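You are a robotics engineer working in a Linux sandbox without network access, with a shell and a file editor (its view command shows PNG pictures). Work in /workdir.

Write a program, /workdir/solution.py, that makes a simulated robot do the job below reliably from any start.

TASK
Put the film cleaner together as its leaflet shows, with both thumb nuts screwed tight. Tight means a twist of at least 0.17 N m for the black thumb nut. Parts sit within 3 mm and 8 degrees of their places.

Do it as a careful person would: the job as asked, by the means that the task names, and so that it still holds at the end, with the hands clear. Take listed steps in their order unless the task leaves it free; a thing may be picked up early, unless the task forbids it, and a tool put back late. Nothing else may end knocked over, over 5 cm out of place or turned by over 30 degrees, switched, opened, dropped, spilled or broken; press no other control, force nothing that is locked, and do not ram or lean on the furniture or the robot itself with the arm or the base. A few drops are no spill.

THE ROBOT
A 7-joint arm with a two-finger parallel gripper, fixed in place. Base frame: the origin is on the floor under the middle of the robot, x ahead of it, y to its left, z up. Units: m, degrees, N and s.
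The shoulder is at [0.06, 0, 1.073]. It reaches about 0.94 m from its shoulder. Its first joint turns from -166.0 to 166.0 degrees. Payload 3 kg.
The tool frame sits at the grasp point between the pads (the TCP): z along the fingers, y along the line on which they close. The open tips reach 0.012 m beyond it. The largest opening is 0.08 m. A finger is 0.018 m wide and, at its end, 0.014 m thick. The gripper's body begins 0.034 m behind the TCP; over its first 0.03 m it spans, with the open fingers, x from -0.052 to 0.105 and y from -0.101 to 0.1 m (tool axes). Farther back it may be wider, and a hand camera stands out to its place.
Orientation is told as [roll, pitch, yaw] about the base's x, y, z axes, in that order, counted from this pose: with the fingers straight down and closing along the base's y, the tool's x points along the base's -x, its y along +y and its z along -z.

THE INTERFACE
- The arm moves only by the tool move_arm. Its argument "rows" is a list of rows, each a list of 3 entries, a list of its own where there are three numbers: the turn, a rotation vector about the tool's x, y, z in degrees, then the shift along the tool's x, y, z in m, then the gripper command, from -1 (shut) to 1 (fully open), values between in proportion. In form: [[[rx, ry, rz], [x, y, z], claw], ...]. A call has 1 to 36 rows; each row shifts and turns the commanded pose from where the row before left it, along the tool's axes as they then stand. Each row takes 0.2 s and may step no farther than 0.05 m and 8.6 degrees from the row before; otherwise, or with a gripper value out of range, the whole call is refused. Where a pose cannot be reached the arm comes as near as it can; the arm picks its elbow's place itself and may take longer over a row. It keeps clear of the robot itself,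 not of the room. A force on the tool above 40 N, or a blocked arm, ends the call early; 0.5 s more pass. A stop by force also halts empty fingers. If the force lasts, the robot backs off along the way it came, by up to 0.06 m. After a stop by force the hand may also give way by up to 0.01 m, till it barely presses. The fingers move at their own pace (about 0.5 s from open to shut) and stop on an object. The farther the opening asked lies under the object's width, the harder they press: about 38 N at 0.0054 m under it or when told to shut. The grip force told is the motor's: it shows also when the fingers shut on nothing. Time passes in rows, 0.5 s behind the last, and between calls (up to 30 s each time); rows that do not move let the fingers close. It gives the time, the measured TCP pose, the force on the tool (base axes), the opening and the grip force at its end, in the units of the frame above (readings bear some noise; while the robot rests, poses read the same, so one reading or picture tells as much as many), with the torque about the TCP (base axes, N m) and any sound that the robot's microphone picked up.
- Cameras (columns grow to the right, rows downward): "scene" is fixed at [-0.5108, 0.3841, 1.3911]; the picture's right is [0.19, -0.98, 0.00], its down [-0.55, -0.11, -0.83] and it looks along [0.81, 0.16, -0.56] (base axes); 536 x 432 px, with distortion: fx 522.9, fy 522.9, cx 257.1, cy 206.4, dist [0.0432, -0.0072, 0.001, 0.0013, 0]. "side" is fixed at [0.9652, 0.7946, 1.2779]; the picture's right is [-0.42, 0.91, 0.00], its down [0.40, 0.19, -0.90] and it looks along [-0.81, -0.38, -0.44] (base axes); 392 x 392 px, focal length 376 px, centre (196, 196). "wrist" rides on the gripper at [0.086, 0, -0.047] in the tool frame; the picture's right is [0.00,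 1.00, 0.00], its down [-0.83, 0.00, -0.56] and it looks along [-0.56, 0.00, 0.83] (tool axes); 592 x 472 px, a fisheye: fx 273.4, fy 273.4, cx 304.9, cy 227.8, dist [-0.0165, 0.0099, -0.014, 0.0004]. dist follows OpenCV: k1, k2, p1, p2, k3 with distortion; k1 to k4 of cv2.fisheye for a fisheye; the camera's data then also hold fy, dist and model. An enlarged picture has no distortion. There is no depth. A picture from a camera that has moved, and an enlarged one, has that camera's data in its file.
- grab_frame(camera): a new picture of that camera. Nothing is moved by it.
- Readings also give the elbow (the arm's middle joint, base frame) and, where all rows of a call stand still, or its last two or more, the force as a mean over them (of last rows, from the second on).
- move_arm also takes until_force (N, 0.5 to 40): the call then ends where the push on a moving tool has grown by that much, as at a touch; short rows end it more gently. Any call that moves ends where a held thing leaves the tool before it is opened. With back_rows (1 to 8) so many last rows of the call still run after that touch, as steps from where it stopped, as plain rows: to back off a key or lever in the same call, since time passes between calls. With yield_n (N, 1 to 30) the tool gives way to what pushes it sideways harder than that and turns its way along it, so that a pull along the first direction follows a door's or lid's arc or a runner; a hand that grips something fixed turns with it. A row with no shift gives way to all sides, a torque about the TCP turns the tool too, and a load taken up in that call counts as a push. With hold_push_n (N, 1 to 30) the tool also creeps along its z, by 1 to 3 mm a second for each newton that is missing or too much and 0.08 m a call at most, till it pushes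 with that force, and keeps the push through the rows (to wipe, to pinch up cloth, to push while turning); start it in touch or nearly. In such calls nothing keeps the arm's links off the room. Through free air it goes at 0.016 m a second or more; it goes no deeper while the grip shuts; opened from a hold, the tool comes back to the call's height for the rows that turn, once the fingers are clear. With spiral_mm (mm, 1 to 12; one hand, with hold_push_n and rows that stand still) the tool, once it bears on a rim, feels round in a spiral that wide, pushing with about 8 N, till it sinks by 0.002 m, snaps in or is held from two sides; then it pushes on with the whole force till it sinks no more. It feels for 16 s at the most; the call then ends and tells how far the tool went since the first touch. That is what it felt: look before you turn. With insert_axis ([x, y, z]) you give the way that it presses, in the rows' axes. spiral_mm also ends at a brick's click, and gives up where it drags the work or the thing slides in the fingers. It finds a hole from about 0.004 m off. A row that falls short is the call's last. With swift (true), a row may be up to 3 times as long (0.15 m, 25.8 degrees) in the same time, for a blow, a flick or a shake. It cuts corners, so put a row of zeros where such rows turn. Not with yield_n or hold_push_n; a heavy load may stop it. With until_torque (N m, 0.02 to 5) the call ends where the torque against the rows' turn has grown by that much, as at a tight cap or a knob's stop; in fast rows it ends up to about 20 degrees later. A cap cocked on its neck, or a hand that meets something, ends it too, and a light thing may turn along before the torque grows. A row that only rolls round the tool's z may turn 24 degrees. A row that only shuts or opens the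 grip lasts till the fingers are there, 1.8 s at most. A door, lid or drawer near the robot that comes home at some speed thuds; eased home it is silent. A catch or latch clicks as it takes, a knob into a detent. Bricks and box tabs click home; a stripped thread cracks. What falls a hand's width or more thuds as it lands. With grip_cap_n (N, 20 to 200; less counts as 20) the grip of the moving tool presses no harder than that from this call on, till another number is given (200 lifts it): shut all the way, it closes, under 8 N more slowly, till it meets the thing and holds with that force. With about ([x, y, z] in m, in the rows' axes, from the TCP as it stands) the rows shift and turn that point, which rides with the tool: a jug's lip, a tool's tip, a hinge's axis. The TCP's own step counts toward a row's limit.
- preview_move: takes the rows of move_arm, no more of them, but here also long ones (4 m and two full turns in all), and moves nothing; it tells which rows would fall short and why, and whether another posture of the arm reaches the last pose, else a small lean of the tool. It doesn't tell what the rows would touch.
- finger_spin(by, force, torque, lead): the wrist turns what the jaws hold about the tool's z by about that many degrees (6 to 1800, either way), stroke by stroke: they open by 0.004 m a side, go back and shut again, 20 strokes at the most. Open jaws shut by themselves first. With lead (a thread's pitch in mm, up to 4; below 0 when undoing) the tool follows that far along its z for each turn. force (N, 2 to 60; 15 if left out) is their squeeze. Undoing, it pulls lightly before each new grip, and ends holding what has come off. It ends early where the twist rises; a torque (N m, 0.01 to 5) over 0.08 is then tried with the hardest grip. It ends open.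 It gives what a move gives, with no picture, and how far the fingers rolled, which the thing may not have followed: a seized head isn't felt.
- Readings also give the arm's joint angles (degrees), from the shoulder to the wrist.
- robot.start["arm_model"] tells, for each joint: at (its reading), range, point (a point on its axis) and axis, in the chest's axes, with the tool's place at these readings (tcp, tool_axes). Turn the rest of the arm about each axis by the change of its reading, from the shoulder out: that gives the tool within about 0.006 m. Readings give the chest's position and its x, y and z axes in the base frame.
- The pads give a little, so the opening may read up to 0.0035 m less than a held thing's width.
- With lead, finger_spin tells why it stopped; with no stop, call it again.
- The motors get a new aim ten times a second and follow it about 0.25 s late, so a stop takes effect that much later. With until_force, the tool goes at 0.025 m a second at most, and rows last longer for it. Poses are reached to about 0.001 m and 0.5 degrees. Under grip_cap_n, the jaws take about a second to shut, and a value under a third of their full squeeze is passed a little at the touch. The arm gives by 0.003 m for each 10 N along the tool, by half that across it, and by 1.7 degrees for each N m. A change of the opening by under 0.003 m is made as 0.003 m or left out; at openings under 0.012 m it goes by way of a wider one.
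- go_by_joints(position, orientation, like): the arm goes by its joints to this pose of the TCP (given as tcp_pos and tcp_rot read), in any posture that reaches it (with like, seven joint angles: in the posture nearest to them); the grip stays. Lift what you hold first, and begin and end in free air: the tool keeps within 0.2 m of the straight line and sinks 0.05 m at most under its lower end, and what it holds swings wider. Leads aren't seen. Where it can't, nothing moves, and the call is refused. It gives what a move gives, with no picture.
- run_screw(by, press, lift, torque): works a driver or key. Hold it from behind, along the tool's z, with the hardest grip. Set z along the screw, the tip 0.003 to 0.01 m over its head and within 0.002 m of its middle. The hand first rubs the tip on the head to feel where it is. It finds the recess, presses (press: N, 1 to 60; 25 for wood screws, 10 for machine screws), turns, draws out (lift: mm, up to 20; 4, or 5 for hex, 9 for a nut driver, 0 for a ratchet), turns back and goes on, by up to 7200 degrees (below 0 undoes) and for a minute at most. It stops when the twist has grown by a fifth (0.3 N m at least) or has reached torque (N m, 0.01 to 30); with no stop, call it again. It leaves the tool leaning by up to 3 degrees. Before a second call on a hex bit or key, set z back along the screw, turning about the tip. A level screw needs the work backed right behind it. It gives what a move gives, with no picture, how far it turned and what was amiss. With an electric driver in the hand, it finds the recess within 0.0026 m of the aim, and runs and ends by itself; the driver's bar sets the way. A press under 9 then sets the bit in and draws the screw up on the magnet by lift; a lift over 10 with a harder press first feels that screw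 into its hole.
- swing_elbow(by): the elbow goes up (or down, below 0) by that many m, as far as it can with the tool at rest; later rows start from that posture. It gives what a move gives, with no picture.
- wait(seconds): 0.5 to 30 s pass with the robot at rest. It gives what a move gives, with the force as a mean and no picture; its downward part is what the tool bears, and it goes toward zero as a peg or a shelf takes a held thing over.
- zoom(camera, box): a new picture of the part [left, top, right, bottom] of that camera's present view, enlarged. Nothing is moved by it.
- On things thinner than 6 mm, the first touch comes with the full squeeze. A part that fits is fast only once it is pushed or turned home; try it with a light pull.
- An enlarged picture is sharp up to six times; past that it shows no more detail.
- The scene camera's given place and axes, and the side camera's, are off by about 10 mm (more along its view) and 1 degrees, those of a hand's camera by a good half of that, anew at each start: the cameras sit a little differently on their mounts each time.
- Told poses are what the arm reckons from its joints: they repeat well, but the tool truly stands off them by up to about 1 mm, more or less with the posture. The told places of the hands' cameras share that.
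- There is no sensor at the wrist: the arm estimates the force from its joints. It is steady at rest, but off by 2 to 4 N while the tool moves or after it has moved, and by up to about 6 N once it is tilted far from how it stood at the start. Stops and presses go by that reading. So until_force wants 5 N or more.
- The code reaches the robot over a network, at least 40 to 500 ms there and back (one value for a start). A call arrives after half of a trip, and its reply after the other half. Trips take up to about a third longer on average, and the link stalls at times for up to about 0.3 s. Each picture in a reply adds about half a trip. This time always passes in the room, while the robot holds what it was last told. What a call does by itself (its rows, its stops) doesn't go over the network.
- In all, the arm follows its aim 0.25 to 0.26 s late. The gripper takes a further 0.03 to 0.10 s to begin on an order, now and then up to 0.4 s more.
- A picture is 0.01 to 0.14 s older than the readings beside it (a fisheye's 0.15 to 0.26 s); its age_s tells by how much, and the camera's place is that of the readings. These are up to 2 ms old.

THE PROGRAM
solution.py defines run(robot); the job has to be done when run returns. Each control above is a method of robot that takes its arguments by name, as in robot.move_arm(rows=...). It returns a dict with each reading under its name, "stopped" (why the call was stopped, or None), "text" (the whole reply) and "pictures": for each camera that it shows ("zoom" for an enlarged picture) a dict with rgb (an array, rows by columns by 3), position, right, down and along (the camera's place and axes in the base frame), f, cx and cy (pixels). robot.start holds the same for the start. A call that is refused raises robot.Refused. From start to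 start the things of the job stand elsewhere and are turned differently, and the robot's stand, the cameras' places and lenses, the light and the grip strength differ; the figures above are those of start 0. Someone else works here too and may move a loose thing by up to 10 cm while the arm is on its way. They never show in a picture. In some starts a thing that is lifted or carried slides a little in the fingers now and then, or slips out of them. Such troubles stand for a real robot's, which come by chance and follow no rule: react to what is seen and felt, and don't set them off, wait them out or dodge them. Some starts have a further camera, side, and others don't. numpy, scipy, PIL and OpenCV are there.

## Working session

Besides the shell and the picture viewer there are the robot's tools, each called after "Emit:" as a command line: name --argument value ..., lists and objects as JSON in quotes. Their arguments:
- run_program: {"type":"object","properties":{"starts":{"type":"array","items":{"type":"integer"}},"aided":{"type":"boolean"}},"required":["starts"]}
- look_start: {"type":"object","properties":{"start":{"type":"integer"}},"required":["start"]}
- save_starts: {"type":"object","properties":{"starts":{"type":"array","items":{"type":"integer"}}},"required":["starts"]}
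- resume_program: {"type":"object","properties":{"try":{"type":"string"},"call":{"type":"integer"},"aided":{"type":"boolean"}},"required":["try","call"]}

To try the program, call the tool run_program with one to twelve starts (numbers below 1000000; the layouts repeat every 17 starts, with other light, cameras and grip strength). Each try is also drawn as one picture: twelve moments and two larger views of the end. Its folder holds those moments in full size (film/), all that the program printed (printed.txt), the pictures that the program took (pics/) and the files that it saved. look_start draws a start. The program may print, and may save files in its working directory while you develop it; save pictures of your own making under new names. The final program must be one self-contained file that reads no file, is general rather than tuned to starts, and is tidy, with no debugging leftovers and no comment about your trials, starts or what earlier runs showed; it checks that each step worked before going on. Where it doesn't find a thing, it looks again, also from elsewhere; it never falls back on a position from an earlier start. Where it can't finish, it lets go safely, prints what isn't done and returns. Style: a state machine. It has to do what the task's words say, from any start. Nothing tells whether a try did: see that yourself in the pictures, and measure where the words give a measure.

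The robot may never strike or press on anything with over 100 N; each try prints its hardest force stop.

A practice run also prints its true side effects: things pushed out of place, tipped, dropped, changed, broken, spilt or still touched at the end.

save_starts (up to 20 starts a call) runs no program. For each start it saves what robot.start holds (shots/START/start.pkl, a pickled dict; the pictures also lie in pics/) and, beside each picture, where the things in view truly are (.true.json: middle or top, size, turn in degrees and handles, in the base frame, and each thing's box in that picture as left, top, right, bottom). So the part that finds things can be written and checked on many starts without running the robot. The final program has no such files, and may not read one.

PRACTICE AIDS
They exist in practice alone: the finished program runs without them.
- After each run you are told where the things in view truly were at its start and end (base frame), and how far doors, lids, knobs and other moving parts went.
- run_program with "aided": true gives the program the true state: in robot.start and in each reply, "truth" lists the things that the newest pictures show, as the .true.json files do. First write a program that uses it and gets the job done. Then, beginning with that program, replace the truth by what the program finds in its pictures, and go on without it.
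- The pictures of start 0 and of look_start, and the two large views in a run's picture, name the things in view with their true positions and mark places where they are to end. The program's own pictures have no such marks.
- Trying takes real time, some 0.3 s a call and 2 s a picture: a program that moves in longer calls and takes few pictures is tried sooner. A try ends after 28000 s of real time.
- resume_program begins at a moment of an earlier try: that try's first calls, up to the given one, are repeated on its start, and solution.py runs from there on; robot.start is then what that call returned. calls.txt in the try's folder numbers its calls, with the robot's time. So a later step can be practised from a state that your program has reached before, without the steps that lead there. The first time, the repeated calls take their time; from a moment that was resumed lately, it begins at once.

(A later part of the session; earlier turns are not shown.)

```bash
cd /workdir; cat src/d1_find.py src/e_arm.py
```

```text
# ---------------------------------------------------------------- finding things

# A part as the pictures show it, and how well they bear it out (0 to 1).
Find = namedtuple("Find", "part score")
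SURE = 0.45

# Where loose parts are sought, in the frame's axes: low over the bench, and all over the frame.
VOXELS = np.vstack([grid((-0.20, 0.46), (-0.25, 0.38), 0.004, np.arange(0.006, 0.04, 0.005)),
                    grid(both(0.13), both(0.09), 0.004, np.arange(0.041, 0.17, 0.005))])


def bodies(parts):
    return [(part.kind.shape, part.pose) for part in parts]


def spot_frame(view, middle, half, step, yaws):
    """The best place for the frame's base plate, by its colour, and how well it stands out."""
    ticks = np.arange(-half, half, step)
    xs, ys = np.meshgrid(middle[0] + ticks, middle[1] + ticks)
    pixels = view.project(np.stack([xs, ys, np.full_like(xs, BENCH_HEIGHT + BASE_TOP)], -1))
    slate = view.sample(view.member("slate"), pixels) * view.covers(pixels)
    ticks = np.arange(-round(0.144 / step), round(0.144 / step) + 1) * step
    offsets = np.stack(np.meshgrid(ticks, ticks), -1)
    options = []
    for yaw in yaws:
        outside = np.max(np.abs(offsets @ turn(Z, yaw)[:2, :2]) - FRAME.high[:2], axis=2)
        plate, border = outside < 0, (outside > 0.002) & (outside < 0.025)
        response = cv2.filter2D(slate, -1, (plate / plate.sum() - border / border.sum()).astype(np.float32))
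        best = np.unravel_index(response.argmax(), response.shape)
        options.append((response[best], upright([xs[best], ys[best], BENCH_HEIGHT], yaw)))
    return max(options, key=lambda option: option[0])


def find_leaflet(views, frame):
    """Where the leaflet stands, by the white margin along its lower edge and its sides."""
    along, up = np.linspace(-0.2, 0.2, 40), np.linspace(0.01, 0.1, 10)[:, None] * unit(LEAFLET_SLOPE)
    margin = np.vstack([np.outer(along, X) + 0.005 * unit(LEAFLET_SLOPE), up + 0.205 * X, up - 0.205 * X])
    beside = np.vstack([np.outer(along, X) - 0.005 * Y, up + 0.216 * X, up - 0.216 * X])

    def contrast(pose):
        total = 0.0
        for view in views:
            inner, outer = (view.project(apply(frame @ pose, points)) for points in (margin, beside))
            paper = view.member("paper")
            total += np.sum((view.lookup(paper, inner) - view.lookup(paper, outer)) * view.covers(inner))
        return total / len(views) / len(margin)

    pose = shift(0.08, 0.22)
    for step in (0.004, 0.001):
        pose = max((pose @ shift(y=k * step) @ turn(Z, 400 * step * j)
                    for k in range(-22, 23) for j in range(-7, 8)), key=contrast)
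        pose = max((pose @ shift(x=k * step) for k in range(-45, 46)), key=contrast)
    return frame @ pose, contrast(pose)


def align(views, shape, guess, hidden, reaches, spread, axes=None, colour=None):
    """Moves a shape from a guess to where the views show it.

    The spread gives the expected shifts (m) and turns (degrees) along the axes, the base's if none.
    """
    pivot = shift(*guess[:3, 3])
    if axes is not None:
        pivot[:3, :3] = axes[:3, :3]
    local = inverse(pivot) @ guess
    sightings = [(view, shape, lambda changes, seen=inverse(view.pose) @ pivot: seen @ twist(changes) @ local)
                 for view in views]
    changes, support, detail = fit(sightings, [*spread[:3], *np.radians(spread[3:])], reaches, hidden, colour)
    return pivot @ twist(changes) @ local, support, detail


def filled(views, part, hidden):
    """How much of what should be seen of a part has its colour."""
    points = apply(part.pose, part.kind.core)
    values = []
    for view in views:
        pixels = view.project(points)
        pixels = pixels[view.covers(pixels) & ~hidden(view, points)]
        values.extend(view.lookup(view.member(part.kind.colour), pixels))
    return np.sum(values) / max(len(values), 0.2 * len(points))


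def match(views, guess, hidden, reaches, spread=(0.01, 0.01, 0.01, 6, 6, 17), axes=None):
    """Finds a part near a guess. A roll keeps the guess's turn about its own axis."""
    kind = guess.kind
    pose, support, detail = align(views, kind.shape, guess.pose, hidden, reaches, spread, axes, kind.colour)
    if kind in ROLLS:
        pose[:3, 1] = unit(np.cross(guess.pose[:3, 2], pose[:3, 0]))
        pose[:3, 2] = np.cross(pose[:3, 0], pose[:3, 1])
    part = Part(kind, pose)
    if views[0].lens is None:
        return Find(part, (0.6 * support + 0.4 * detail) * min(1.0, filled(views, part, hidden) / 0.6))
    return Find(part, (0.8 * support + 0.2 * detail) * filled(views, part, hidden))


def best_of(finds):
    return max(finds, key=lambda find: find.score)


def long_guesses(kind, cloud):
    """Poses of a roll or the bridge along the fullest line through a cloud, and its points."""
    half, thick = kind.core[:, 0].max(), kind.shape.high[1] + 0.003
    ends = cloud[np.random.default_rng(0).integers(len(cloud), size=(150, 2))]
    middles, axes = ends.mean(axis=1), unit(ends[:, 1] - ends[:, 0])
    for _ in range(4):
        offsets = cloud - middles[:, None]
        along = np.einsum("ijk,ik->ij", offsets, axes)
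        near = (np.abs(along) < half + 0.02) & (np.sum(offsets ** 2, axis=2) - along ** 2 < thick ** 2)
        near = near[np.argmax(near.sum(axis=1) * (np.abs(axes[:, 2]) < 0.9))]
        middles = cloud[near].mean(axis=0, keepdims=True)
        axes = np.linalg.svd(cloud[near] - middles, full_matrices=False)[2][:1]
    middle, axis = middles[0], axes[0]
    low, high = np.percentile((cloud[near] - middle) @ axis, [1, 99])
    places = [(low + high) / 2] + ([low + half, high - half] if abs(high - low - 2 * half) > 0.012 else [])
    rolls = (0, 45, 90, -45) if kind is BRIDGE and middle[2] > BENCH_HEIGHT + 0.011 else (0,)
    return [upright(middle + place * axis, heading(axis)) @ turn(Y, slant(axis) - 90) @ turn(X, roll)
            for place in places for roll in rolls], near


def small_guesses(kind, cloud, views):
    """Poses of a block or nut where a cloud is most like a blob, and the points there."""
    contrast = 0.0
    for view in views:
        local, member = apply(inverse(view.pose), cloud)[:, None], view.member(kind.colour)
        inner, outer = (view.lookup(member, view.pixels(local + ring(radius, 0.0, 10))).mean(axis=1)
                        for radius in (0.005, 0.018))
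        contrast += np.maximum(inner - outer, 0) ** 2 * view.covers(view.pixels(local[:, 0]))
    middle = cloud[np.argmax(contrast)]
    near = np.linalg.norm((cloud - middle) * [1, 1, 0.5], axis=1) < 0.016
    tips = [0] * 4 if kind is BLOCK else [90] * 4 + [0]
    return [upright(middle - 0.002 * Z, 45 * k) @ turn(X, tip) for k, tip in enumerate(tips)], near


def find_parts(views, frame, leaflet, seated):
    """The loose parts that the views agree on."""
    voxels = apply(frame, VOXELS)
    pixels = [view.project(voxels).astype(np.float32) for view in views]
    inside = np.array([view.covers(spots) for view, spots in zip(views, pixels)])
    found = []
    for kind in KINDS:
        alike = [part for part in seated if part.kind is kind]
        wanted = kind.count - len(alike)
        if not wanted:
            continue
        hidden = hider([(FRAME, frame), (FITTINGS, frame)] + bodies(seated + [find.part for find in found]))
        before = hider([(LEAFLET, leaflet)] + bodies(alike))
        votes = inside * [view.lookup(view.member(kind.colour), spots) for view, spots in zip(views, pixels)]
        likely = np.flatnonzero(votes.sum(axis=0) > 1.2)
        cloud, votes = voxels[likely], votes[:, likely]
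        seen = inside[:, likely] & [~hidden(view, cloud) & ~before(view, 2 * cloud - view.eye) for view in views]
        cloud = cloud[np.sum(votes * seen, axis=0) > np.maximum(1.2, 0.65 * seen.sum(axis=0))]
        finds = []
        for _ in range(wanted + (8 if kind is NUT else 3)):
            if len(cloud) < 8 or sum(find.score > 0.7 for find in finds) >= wanted:
                break
            guesses, near = small_guesses(kind, cloud, views) if kind in SMALL else long_guesses(kind, cloud)
            rough = best_of(match(views, Part(kind, pose), hidden, (0.008, 0.006, 0.004)) for pose in guesses)
            find = match(views, rough.part, hidden, (0.004, 0.003, 0.002))
            if find.score > SURE:
                near |= kind.shape.depth(apply(inverse(find.part.pose), cloud)) < 0.006
            cloud = cloud[~near]
            twins = [other for other in finds if distance(find.part.pose, other.part.pose) < 0.014]
            finds = [other for other in finds if not any(other is twin for twin in twins)] + [best_of(twins + [find])]
        finds = [find for find in finds if find.score > 0.3
                 and all(distance(find.part.pose, part.pose) > 0.012 for part in alike)]
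        found += sorted(finds, key=lambda find: -find.score)[:wanted]
    return [find.part for find in found]


def pinpoint(views, kind, poses, hidden, slack, spread, axes=None, tries=2):
    """Finds in close-ups a part that is within some slack (along the axes) of one of the poses."""
    shifts = np.array(corners(*(np.linspace(-half, half, 2 * round(half / 0.0014) + 1) for half in slack)))
    doubt = 0.04 * np.sum((shifts / slack) ** 2, axis=1)
    shifts = shifts if axes is None else shifts @ axes[:3, :3].T
    rough = []
    for pose in poses:
        scores = scan(views, kind.shape, pose, hidden, shifts) - doubt
        rough.append(Find(Part(kind, shift(*shifts[scores.argmax()]) @ pose), scores.max()))
    rough.sort(key=lambda find: -find.score)
    return [match(views, find.part, hidden, (0.002, 0.0015, 0.001, 0.001, 0.0007), spread, axes) for find in rough[:tries]]


def find_lie(views, part, hidden, floating):
    """Tries every way in which a block or nut can lie. Floating tells how far a pose is from rest."""
    kind = part.kind
    middle = np.maximum(part.pose[:3, 3], [-9, -9, BENCH_HEIGHT + 0.010])
    poses = [upright(middle, yaw) @ rest.pose for rest in kind.rests for yaw in rest.yaws]
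    finds = pinpoint(views, kind, poses, hidden, (0.009, 0.009, 0.006), (0.003, 0.003, 0.003, 10, 10, 10), tries=12)
    return best_of(Find(find.part, find.score - 30 * np.clip(floating(find.part) - 0.002, 0, 0.004)) for find in finds)


def find_held(view, held, tool, hidden):
    """A part in the fingers, which may have slid or swung between the pads."""
    kind, spread = held.kind, (0.001, 0.001, 0.001, 1.5, 2, 1.5)
    find, = pinpoint([view], kind, [tool @ held.pose], hidden, (0.003, 0.0015, 0.003), spread, tool)
    swings = [tool @ turn(Y, pitch) @ held.pose for pitch in np.arange(-30, 31, 5 if kind in SMALL else 2)]
    slid = best_of(pinpoint([view], kind, swings, hidden, (0.010, 0.0015, 0.008), spread, tool, 4))
    return slid if slid.score > find.score + 0.06 else find


def find_near(views, part, hidden):
    """A part that is about where it was seen before."""
    poses = [upright(part.pose[:3, 3], yaw) @ shift(*-part.pose[:3, 3]) @ part.pose for yaw in (0, -2, 2, -4, 4)]
    return best_of(pinpoint(views, part.kind, poses, hidden, (0.007, 0.007, 0.003), (0.002, 0.002, 0.001, 1.5, 1.5, 3)))


def find_seated(views, kind, seat, hidden):
    """A part in or a little above its seat."""
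    poses = [raised(seat, 0.003) @ turn(Z, yaw) for yaw in ((0, 10, 20) if kind is NUT else (0,))]
    return best_of(pinpoint(views, kind, poses, hidden, (0.003, 0.003, 0.006), (0.002, 0.002, 0.002, 4, 4, 4), seat))


class FingerEdges:
    """Some sharp edges of the fingers, which tie the camera's mount to the tool."""

    def __init__(self, gap):
        ends = np.vstack([(FINGER_EDGES + gap / 2 * Y) * [1, side, 1] for side in (-1, 1)])
        self.points = np.linspace(ends[:, 0], ends[:, 1], 14)[1:-1].reshape(-1, 3)
        self.tangents = np.tile(unit(ends[:, 1] - ends[:, 0]), (12, 1))

    def outline(self, eye):
        return self.points, self.tangents, np.zeros_like(self.points), np.zeros(len(self.points), bool)


class Camera:
    """The hand's camera. Its true mount and the tint of the bench are measured on the job."""

    def __init__(self, robot, arm):
        self.robot, self.arm = robot, arm
        picture = robot.start["pictures"]["wrist"]
        self.mount = self.told_mount = inverse(arm.pose) @ told_pose(picture)
        self.lens = View(picture, self)
        self.bench = self.bench_tint = None

    def wide(self):
        return View(self.robot.grab_frame(camera="wrist")["pictures"]["wrist"], self, self.arm.gap)

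    def close(self, points, margin=0.012):
        """An enlarged picture of where these points are, as far as they are in view."""
        local = apply(inverse(self.arm.pose @ self.mount), points)
        pixels = self.lens.pixels(local[:, None] + ring(margin, 0.0, 8)).reshape(-1, 2)
        pixels = pixels[self.lens.covers(pixels)]
        if len(pixels) < 8:
            return self.wide()
        middle = (pixels.min(axis=0) + pixels.max(axis=0)) / 2
        half = np.clip(np.ptp(pixels, axis=0).max() / 2, 40, 175)
        middle = np.clip(middle, half, self.lens.size - half)
        window = [int(edge) for edge in (*(middle - half), *(middle + half))]
        return View(self.robot.zoom(camera="wrist", box=window)["pictures"]["zoom"], self, self.arm.gap)

    def calibrate(self, frame, wides, closes, fingers):
        """Fits the mount and the frame's pose together. Returns that pose and its support."""
        mixed = wides[:2] + closes
        for views, weight, sink, reaches in ((wides, 0, 0.002, (12, 12, 8, 8, 6, 4, 4, 3, 2)),
                                             (mixed, 0, 0.005, (3, 2, 2, 1, 1, 0.7)),
                                             (mixed, 8, 0.003, (2, 1.5, 1, 1, 0.7))):
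            def moved(changes, frame=frame):
                return frame @ twist([*changes[6:9], 0, 0, changes[9]])

            sightings = [(view, FRAME, lambda changes, view=view: inverse(view.pose @ twist(changes[:6])) @ moved(changes))
                         for view in views]
            sightings += [(fingers, FingerEdges(fingers.gap), lambda changes: inverse(self.mount @ twist(changes[:6])))] * weight
            spread = [0.003] * 3 + [0.008] * 3 + [0.01, 0.01, sink, 0.03]
            changes, support, _ = fit(sightings, spread, np.array(reaches) / 1000)
            self.mount, frame = self.mount @ twist(changes[:6]), moved(changes)
        return frame, support

    def learn_bench(self, view, frame):
        self.bench = apply(frame, grid((-0.18, 0.40), (-0.20, 0.20), 0.005, [0.0]))
        pixels = view.project(self.bench)
        log = np.log(view.lookup(view.rgb, pixels[view.covers(pixels)]) + 8)
        self.bench_tint = np.median(log - log.mean(axis=1, keepdims=True), axis=0)

# ---------------------------------------------------------------- the arm

ARM_LENGTH, WRIST_BACK, WRIST_ASIDE = 0.719, 0.207, 0.088


class Setback(Exception):
    """A step did not work; the state machine decides what to do about it."""


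class Arm:
    """Moves in base-frame poses. Every move starts from the measured pose, so that errors do not add up."""

    def __init__(self, robot):
        self.robot = robot
        self.reading = robot.start
        self.claw = 1.0
        model = robot.start["arm_model"]
        chest = shift(*robot.start["chest position"])
        chest[:3, :3] = np.transpose(robot.start["chest axes"])
        self.joint_points = apply(chest, model["point"])
        self.joint_axes = unit(np.array(model["axis"]) @ chest[:3, :3].T)
        self.rest_angles = np.array(model["at"])
        self.limits = np.array(model["range"])
        self.rest_pose = self.pose
        self.shoulder = self.joint_points[0]

    @property
    def pose(self):
        pose = shift(*self.reading["tcp_pos"])
        pose[:3, :3] = Rotation.from_euler("xyz", self.reading["tcp_rot"], degrees=True).as_matrix()
        return pose @ FINGERS_DOWN

    @property
    def gap(self):
        return self.reading["finger_gap"]

    @property
    def force(self):
        return np.array(self.reading["wrist_force"])

    def forward(self, angles):
        """The tool's pose at these joint angles, its Jacobian, and where the joints are."""
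        chain, points, axes = np.eye(4), [], []
        for point, axis, angle in zip(self.joint_points, self.joint_axes, angles - self.rest_angles):
            points.append(apply(chain, point))
            axes.append(chain[:3, :3] @ axis)
            link = turn(axis, angle)
            link[:3, 3] = point - link[:3, :3] @ point
            chain = chain @ link
        tool = chain @ self.rest_pose
        return tool, np.c_[np.cross(axes, tool[:3, 3] - points), axes].T, points

    def split(self, pose):
        """A pose's lean (a rotation vector) and its yaw, unwrapped as the last joint has it."""
        axis = np.cross(-Z, pose[:3, 2])
        lean = unit(axis) * np.arccos(np.clip(-pose[2, 2], -1, 1))
        yaw = heading(-(twist([0, 0, 0, *-lean]) @ pose)[:3, 0])
        middle = heading(pose[:3, 3] - self.shoulder) - self.limits[6].mean()
        return lean, middle + wrapped(yaw - middle)

    def off_centre(self, pose):
        """How far the last joint is from the middle of its range at a pose."""
        return heading(pose[:3, 3] - self.shoulder) - self.limits[6].mean() - self.split(pose)[1]

    def beyond(self, pose):
        """A quick test for poses that are too far off for the outstretched arm."""
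        x, y, z = apply(inverse(pose), self.shoulder)
        return np.hypot(z + WRIST_BACK, np.hypot(x, y) - WRIST_ASIDE) > ARM_LENGTH

    def comfortable(self, point):
        """The point at the same height and bearing that is at an easy distance."""
        return np.r_[self.shoulder[:2] + 0.55 * unit(point[:2] - self.shoulder[:2]), point[2]]

    def forearm(self, pose):
        """Where the wrist and the elbow are at a pose, or None if it is not well within reach."""
        bearing = heading(pose[:3, 3] - self.shoulder)
        angles = np.array([bearing, 30.0, 0.0, 115.0, 0.0, 35.0, bearing - self.split(pose)[1]])
        ease = np.array([1.0, 1.0, 0.3, 1.0, 0.3, 1.0, 1.0])
        for _ in range(20):
            tool, jacobian, joints = self.forward(angles)
            error = np.r_[pose[:3, 3] - tool[:3, 3],
                          tool[:3, :3] @ np.radians(rotation_between(tool, pose))]
            if np.abs(error).max() < 1e-3:
                room = np.minimum(angles - self.limits[:, 0], self.limits[:, 1] - angles)
                stretched = angles[3] - self.limits[3, 0] < 25
                return None if stretched or np.any(room < [5, 5, 5, 3, 15, 8, 14]) else (joints[5], joints[3])
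            step = ease * jacobian.T.dot(np.linalg.solve(jacobian * ease @ jacobian.T + 2e-5 * np.eye(6), error))
            angles = angles + np.degrees(step) / max(1.0, np.abs(step).max() / 0.5)
        return None

    def between(self, start, end, stride=0.04):
        """Poses from start to end, no more than one row apart."""
        (lean0, yaw0), (lean1, yaw1) = self.split(start), self.split(end)
        angle = np.hypot(np.degrees(np.linalg.norm(lean1 - lean0)), yaw1 - yaw0)
        if angle_between(start, end) < 3.0:
            yaw1, angle = yaw0 + wrapped(yaw1 - yaw0), 0.0
        count = int(max(distance(start, end) / stride, angle / 7.0)) + 1
        return [twist([*(start[:3, 3] * (1 - s) + end[:3, 3] * s), *(lean0 * (1 - s) + lean1 * s)])
                @ downward(np.zeros(3), yaw0 * (1 - s) + yaw1 * s)
                for s in np.arange(1, count + 1) / count]

    def send(self, rows, **options):
        self.reading = self.robot.move_arm(rows=rows, **options)
        return self.reading["stopped"]

    def still(self, count=1):
        return [[[0.0, 0.0, 0.0], [0.0, 0.0, 0.0], self.claw]] * count

    def follow(self, goals, stride=0.04, **options):
        """Goes through the goals in straight lines. Returns why it stopped early, if it did."""
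        poses = [self.pose]
        for goal in goals:
            if distance(poses[-1], goal) > 0.0003 or angle_between(poses[-1], goal) > 0.3:
                poses += self.between(poses[-1], goal, stride) + [goal]
        rows = [[rotation_between(a, b).tolist(), (inverse(a) @ b)[:3, 3].tolist(), self.claw]
                for a, b in itertools.pairwise(poses)]
        for first in range(0, len(rows), 36):
            stopped = self.send(rows[first:first + 36], **options)
            aim = poses[min(first + 36, len(rows))]
            if stopped or distance(aim, self.pose) > 0.008 or angle_between(aim, self.pose) > 4:
                return stopped or "it fell short"
        return None

    def go(self, *goals, stride=0.04, **options):
        stopped = self.follow(goals, stride, **options)
        if stopped:
            raise Setback(f"the arm stopped: {stopped}")

    def open_to(self, gap):
        self.claw = float(np.clip(gap / 0.04 - 1, -1, 1))
        self.send(self.still())

    def shut(self, force):
        self.claw = -1.0
        self.send(self.still(), grip_cap_n=force)
        self.send(self.still())


    def spin(self, degrees, torque):
        """Screws down what is between the jaws. Returns why it stopped, or an empty string."""
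        self.reading = self.robot.finger_spin(by=degrees, force=20, torque=torque, lead=1.0)
        self.claw = self.gap / 0.04 - 1
        return self.reading["stopped"] or ""
```

```bash
cd /workdir; cat src/f_plan.py
```

```text
# ---------------------------------------------------------------- planning

# The hold is the tool's pose in the part's frame; the gap is the opening to come and go with.
Grasp = namedtuple("Grasp", "cost hold width gap")
# Where a held part is let go, and from how far above it is lowered.
Placing = namedtuple("Placing", "cost pose entry")
# A part to pick up, either to seat it or to lay it elsewhere.
Task = namedtuple("Task", "cost part grasp seats")

STEEPEST = 60
FIRST_LOOK, LAST_LOOK = 0.10, 0.045
RELEASE_PLAY = 0.008


def raised(pose, height):
    return shift(z=height) @ pose


def backed(tool, length):
    return tool @ shift(z=-length)


def planned_hand(gap):
    return hand_shape(round(gap, 3), 0.002)


def rank_of(part):
    return max(part.kind.rests, key=lambda rest: rest.pose[2, :3] @ part.pose[2, :3]).rank


@functools.cache
def drafts(kind):
    """Every hold on a kind of part that is worth trying, with its width and its cost."""
    pitches = np.arange(-180, 180, 6 if kind not in SMALL else 3)
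    swings = np.array([turn(Y, pitch) @ shift(z=-PAD_MIDDLE) for pitch in pitches])
    holds = []
    for pinch, sign in itertools.product(kind.pinches, (1, -1)):
        base = shift(*pinch.spot)
        forward = unit(np.cross(X if abs(pinch.axis[2]) > 0.9 else np.cross(pinch.axis, Z), -pinch.axis))
        base[:3, :3] = np.c_[np.cross(sign * pinch.axis, forward), sign * pinch.axis, forward]
        holds.append(base @ swings)
    widths, costs = np.repeat([(round(pinch.width, 3), pinch.cost) for pinch in kind.pinches], 2 * len(pitches), axis=0).T
    return np.vstack(holds), widths, costs + 0.3 * np.tile(pitches % 90 != 0, 2 * len(kind.pinches))


def lowest(ups, holds, widths):
    """How far the hand reaches down from a part's middle, given the way up in the part's axes."""
    in_tool = np.einsum("nij,ni->nj", holds[:, :3, :3], ups)
    lows = np.sum(ups * holds[:, :3, 3], axis=1)
    for width in np.unique(widths):
        lows[widths == width] += (in_tool[widths == width] @ planned_hand(width + 0.005).hull.T).min(axis=1)
    return lows


def seatable(kind, holds):
    """Which holds are fit to seat a part with: the camera must see it, and the fingers have room."""
    across, closing, forward, spot = np.moveaxis(holds[:, :3], 2, 0)
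    if kind is NUT:
        return (forward[:, 2] < -0.997) & (np.hypot(*spot[:, :2].T) < 0.004)
    if kind is BLOCK:
        return (np.abs(closing[:, 1]) > 0.99) & (forward[:, 2] < -0.45)
    in_sight = (spot[:, 0] + 0.092 * across[:, 0]) * np.sign(across[:, 0]) > kind.shape.solids[0].corners[:, 0].max()
    return in_sight & (np.abs(forward[:, 0]) < 0.6 if kind in ROLLS else (forward[:, 2] < -0.7) & (np.abs(closing[:, 1]) > 0.98))


def layings(kind, holds, widths, worst_rank):
    """For each hold, the cost of laying the part on the bench, and the way up in the part's axes."""
    costs, ups = np.full(len(holds), np.inf), np.zeros((len(holds), 3))
    axes = holds[:, :3, 1] if kind in SMALL else np.tile(X, (len(holds), 1))
    for rest in kind.rests:
        if rest.slack is None or rest.rank > worst_rank:
            continue
        for swing in np.unique(np.linspace(-1, 1, 9) * rest.slack):
            up = Rotation.from_rotvec(np.radians(swing) * axes).apply(rest.pose[2, :3])
            tilt = np.degrees(np.arccos(np.clip(-np.sum(up * holds[:, :3, 2], axis=1), -1, 1)))
            cost = 3 * rest.rank + 0.01 * tilt + 0.05 * abs(swing) * (kind not in ROLLS)
            better = np.flatnonzero((cost < costs) & (tilt <= STEEPEST))
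            ground = (up[better] @ kind.shape.hull.T).min(axis=1)
            better = better[lowest(up[better], holds[better], widths[better]) > ground + 0.001]
            costs[better], ups[better] = cost[better], up[better]
    return costs, ups


class Space:
    """The things on the bench, and the ways for the hand among them."""

    def __init__(self, arm, frame, things):
        self.arm, self.frame, self.top = arm, frame, frame[2, 3]
        self.points = np.vstack([apply(pose, shape.skin) for shape, pose in things])

    def room(self, shape, pose, most=0.012):
        """The distance between a shape and the nearest thing, up to a limit."""
        local = apply(inverse(pose), self.points)
        for axis in range(3):
            local = local[(local[:, axis] > shape.low[axis] - most)
                          & (local[:, axis] < shape.high[axis] + most)]
        return float(shape.depth(local).min(initial=most)) if len(local) else most

    def height(self, shape, pose):
        return float(apply(pose, shape.hull)[:, 2].min() - self.top)

    def floating(self, part):
        """How far a part is from just touching what is under it."""
        return abs(min(self.height(part.kind.shape, part.pose), self.room(part.kind.shape, part.pose)))

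    def hand_room(self, tool, gap, most=0.012):
        hand = planned_hand(gap)
        _, _, low = (extent := apply(inverse(self.frame) @ tool, hand.hull)).min(axis=0)
        return -1.0 if low < 0.001 or extent[:, 0].max() > CRATES_X else self.room(hand, tool, most)

    def within_reach(self, tool):
        """Whether the arm gets there with its wrist and forearm clear of everything."""
        joints = self.arm.forearm(tool) if slant(-tool[:3, 2]) <= STEEPEST + 1 else None
        if joints is None:
            return False
        wrist, elbow = joints
        along = np.clip((self.points - wrist) @ unit(elbow - wrist), 0, None)
        apart = np.linalg.norm(self.points - wrist - np.outer(along, unit(elbow - wrist)), axis=1)
        x, _, z = apply(inverse(self.frame), wrist)
        return apart.min() > 0.095 and z > 0.075 and x < CRATES_X - 0.06

    def lookout(self, eye, target, mount):
        """A pose of the tool that has the camera at or near the eye, facing the target."""
        for pull in np.arange(0.0, 0.13, 0.03):
            spot = eye + pull * unit((self.arm.comfortable(eye) - eye))
            options = []
            for yaw in range(0, 360, 30):
                tool = downward(np.zeros(3), yaw)
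                along, wanted = (tool @ mount)[:3, 2], unit(target - spot)
                off = np.degrees(np.arccos(np.clip(along @ wanted, -1, 1)))
                for tilt in {max(0.0, off - 10), max(0.0, off - 22)}:
                    pose = turn(unit(np.cross(along, wanted)), tilt) @ tool
                    pose[:3, 3] = spot - pose[:3, :3] @ mount[:3, 3]
                    swing = abs(self.arm.split(pose)[1] - self.arm.split(self.arm.pose)[1])
                    if tilt < 35:
                        options.append((off - 0.5 * tilt + 0.08 * swing, pose))
            for _, pose in sorted(options, key=lambda option: option[0]):
                if not self.arm.beyond(pose) and self.hand_room(pose, 0.08, 0.03) >= 0.03 and self.within_reach(pose):
                    return pose
        return None

    def grasps(self, part, surcharge=0.0, failed=()):
        """The grasps that the hand can get to, roughly the best first."""
        holds, widths, costs = drafts(part.kind)
        up = part.pose[2, :3]
        tilts = np.degrees(np.arccos(np.clip(-holds[:, :3, 2] @ up, -1, 1)))
        costs = costs + 0.02 * tilts
        for tool in failed:
            hold = inverse(part.pose) @ tool
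            alike = np.sum(holds[:, :3, :3] * hold[:3, :3], axis=(1, 2)) > 2.95
            costs = costs + 2 * (alike & (np.linalg.norm(holds[:, :3, 3] - hold[:3, 3], axis=1) < 0.013))
        order = np.argsort(costs + surcharge, kind="stable")
        order = order[np.isfinite((costs + surcharge)[order]) & (tilts[order] <= STEEPEST)]
        lows = lowest(np.tile(up, (len(order), 1)), holds[order], widths[order])
        for index in order[lows + part.pose[2, 3] - self.top > 0.001]:
            grasp = self.grasp(part, holds[index], widths[index], costs[index])
            if grasp is not None:
                yield grasp

    def grasp(self, part, hold, width, cost=0.0, need=0.0012):
        """This hold with the best opening for it, if the way in and the way up are clear."""
        tool = part.pose @ hold
        if self.arm.beyond(tool) or self.hand_room(tool, width + 0.005) < need:
            return None
        best = None
        for play, penalty in ((0.016, 0.0), (0.009, 0.3), (0.005, 0.9)):
            room = 1.0
            for back in (0.0, 0.012, 0.025, LAST_LOOK, 0.07, FIRST_LOOK):
                room = min(room, self.hand_room(backed(tool, back), width + play))
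                if room < need:
                    break
            else:
                total = cost + penalty + 200 * max(0.0, 0.006 - room)
                if best is None or total < best.cost:
                    best = Grasp(total, hold, width, width + play)
                if room >= 0.006:
                    break
        if best is None or not all(self.within_reach(pose) for pose in (tool, backed(tool, FIRST_LOOK), raised(tool, 0.04))):
            return None
        lifts = (self.hand_room(raised(tool, up), width) for up in np.arange(0.01, 0.16, 0.012))
        return best if all(room > need for room in lifts) else None

    def seating(self, step, hold, width, near=None):
        """The best way to bring a held part down to its place, keeping near a pose of the tool."""
        kind, gap = step.kind, width + RELEASE_PLAY
        if not seatable(kind, hold[None])[0]:
            return None
        entry = UPRIGHT_TOP + 0.014 - step.pose[2, 3] if kind in ROLLS else 0.024
        best = None
        for symmetry in kind.symmetries:
            seat = self.frame @ step.pose @ symmetry
            tool = seat @ hold
            cost = 0.012 * slant(-tool[:3, 2]) + 0.004 * abs(self.arm.off_centre(tool)) * (1 if kind is NUT else 0.3)
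            cost += 0.0 if near is None else 0.05 * angle_between(near, tool)
            if slant(-tool[:3, 2]) > (40 if kind in ROLLS else STEEPEST) or best is not None and cost >= best.cost:
                continue
            drop, least = entry + 0.03, 1.0
            while drop > 0:
                room = self.hand_room(raised(tool, drop), gap, 0.02)
                lower = max(0.0, drop - max(room, 0.003))
                if self.hand_room(raised(tool, lower), gap) < (0.0025 if kind in ROLLS else 0.0003):
                    break
                drop, least = lower, min(least, room)
            cost += 50 * drop + 100 * max(0.0, 0.005 - least)
            if drop > (max(0.0, entry - 0.024) if kind in ROLLS else 0.003) or best is not None and cost >= best.cost:
                continue
            down = raised(tool, drop)
            leaving = (self.hand_room(backed(down, back), gap) for back in np.arange(0.01, 0.07, 0.01))
            if all(room > 0.0003 for room in leaving) and self.within_reach(down) and self.within_reach(raised(tool, entry)):
                best = Placing(cost, raised(seat, drop), entry - drop)
        return best

    @functools.cache
    def free_spots(self, kind):
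        """Bare places on the bench, the handiest first."""
        spots = [(x, y) for x in np.arange(-0.15, 0.37, 0.03) for y in (-0.13, -0.10, 0.11, 0.14)]
        spots.sort(key=lambda spot: np.hypot(spot[0] + 0.03, 2 * (spot[1] + 0.13)))
        size = np.abs(kind.shape.corners[:, :2]).max(axis=0) + (0.035 if kind in SMALL else np.array([0.012, 0.025]))
        patch = Shape([box(both(size[0]), both(size[1]), (-0.001, 0.2), drawn=False)])
        places = (upright([*spot, 0.0], yaw) for spot in spots for yaw in (90, 270, 0, 180, 45, 135, 225, 315))
        places = (self.frame @ place for place in places if apply(place, patch.corners)[:, 1].min() > BENCH_FRONT - 0.002)
        return list(itertools.islice((place for place in places if self.room(patch, place) > 0), 64))

    def setting_down(self, kind, hold, width, worst_rank):
        """A way to lay a held part on a bare place, as near to the right way up as may be."""
        (cost,), (up,) = layings(kind, hold[None], np.array([round(width, 3)]), worst_rank)
        if not np.isfinite(cost):
            return None
        lying = turn(unit(np.cross(up, Z)), slant(up))
        lying = raised(lying, -apply(lying, kind.shape.corners)[:, 2].min())
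        for spot in self.free_spots(kind):
            tool = spot @ lying @ hold
            path = [raised(tool, height) for height in (0.0, 0.02, 0.05, 0.09)] + [backed(tool, 0.06)]
            if all(self.room(planned_hand(width + 0.012), pose) > 0.006 for pose in path) \
                    and self.within_reach(tool) and self.within_reach(path[2]):
                return Placing(cost, spot @ lying, 0.02)
        return None

    def task(self, part, step, failed):
        """The best way to take a part to its seat, if a step is given, or else to a bare place."""
        kind, (holds, widths, _) = part.kind, drafts(part.kind)

        def cheapest(surcharge, placing, seats):
            grasps = itertools.islice(self.grasps(part, surcharge, failed), 60)
            pairs = ((grasp, placing(grasp)) for grasp in grasps)
            tasks = (Task(grasp.cost + placed.cost + 4 * (not seats), part, grasp, seats) for grasp, placed in pairs if placed)
            return min(itertools.islice(tasks, 6), key=lambda task: task.cost, default=None)

        direct = step and cheapest(np.where(seatable(kind, holds), 0, np.inf),
                                   lambda grasp: self.seating(step, grasp.hold, grasp.width), True)
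        if direct and direct.cost < 5:
            return direct
        aside = cheapest(layings(kind, holds, widths, rank_of(part))[0],
                         lambda grasp: self.setting_down(kind, grasp.hold, grasp.width, rank_of(part)), False)
        return min(filter(None, (direct, aside)), key=lambda task: task.cost, default=None)

    def climb(self, pose, level):
        """Waypoints up to a level: straight up as far as the arm can, then towards easier reach."""
        heights = np.linspace(max(0.0, level - pose[2, 3]), 0.0, 7)
        straight = next((raised(pose, height) for height in heights if self.arm.forearm(raised(pose, height))), pose)
        top = raised(pose, heights[0])
        for _ in range(8):
            if self.arm.forearm(top):
                break
            top = shift(*0.02 * unit(self.arm.comfortable(top[:3, 3]) - top[:3, 3])) @ top
        return [straight, top]

    def route(self, start, end, gap, load=None):
        """Waypoints that rise from start, cross over everything as low as may be, and sink to end."""
        def apart(a, b):
            return distance(a, b) + 0.002 * angle_between(a, b)

        def lack(pose):
            slack = min(0.012, 0.3 * apart(pose, start), 0.3 * apart(pose, end))
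            moving = [(planned_hand(gap), pose)] + ([(load.kind.shape, pose @ load.pose)] if load else [])
            return max(max(slack - self.room(*body), 3 * slack - self.height(*body)) for body in moving)

        routes = []
        for level in self.top + np.array([0.07, 0.11, 0.15, 0.19, 0.22, 0.25, 0.29, 0.33]):
            stops = self.climb(start, level) + self.climb(end, level)[::-1]
            poses = [pose for a, b in itertools.pairwise(stops) for pose in self.arm.between(a, b, 0.012)]
            worst = max(map(lack, poses))
            if worst <= 0 and all(self.within_reach(pose) for pose in poses[3:-1:4]):
                return stops + [end]
            routes.append((max(worst, 0), stops + [end]))
        return min(routes, key=lambda route: route[0])[1]
```

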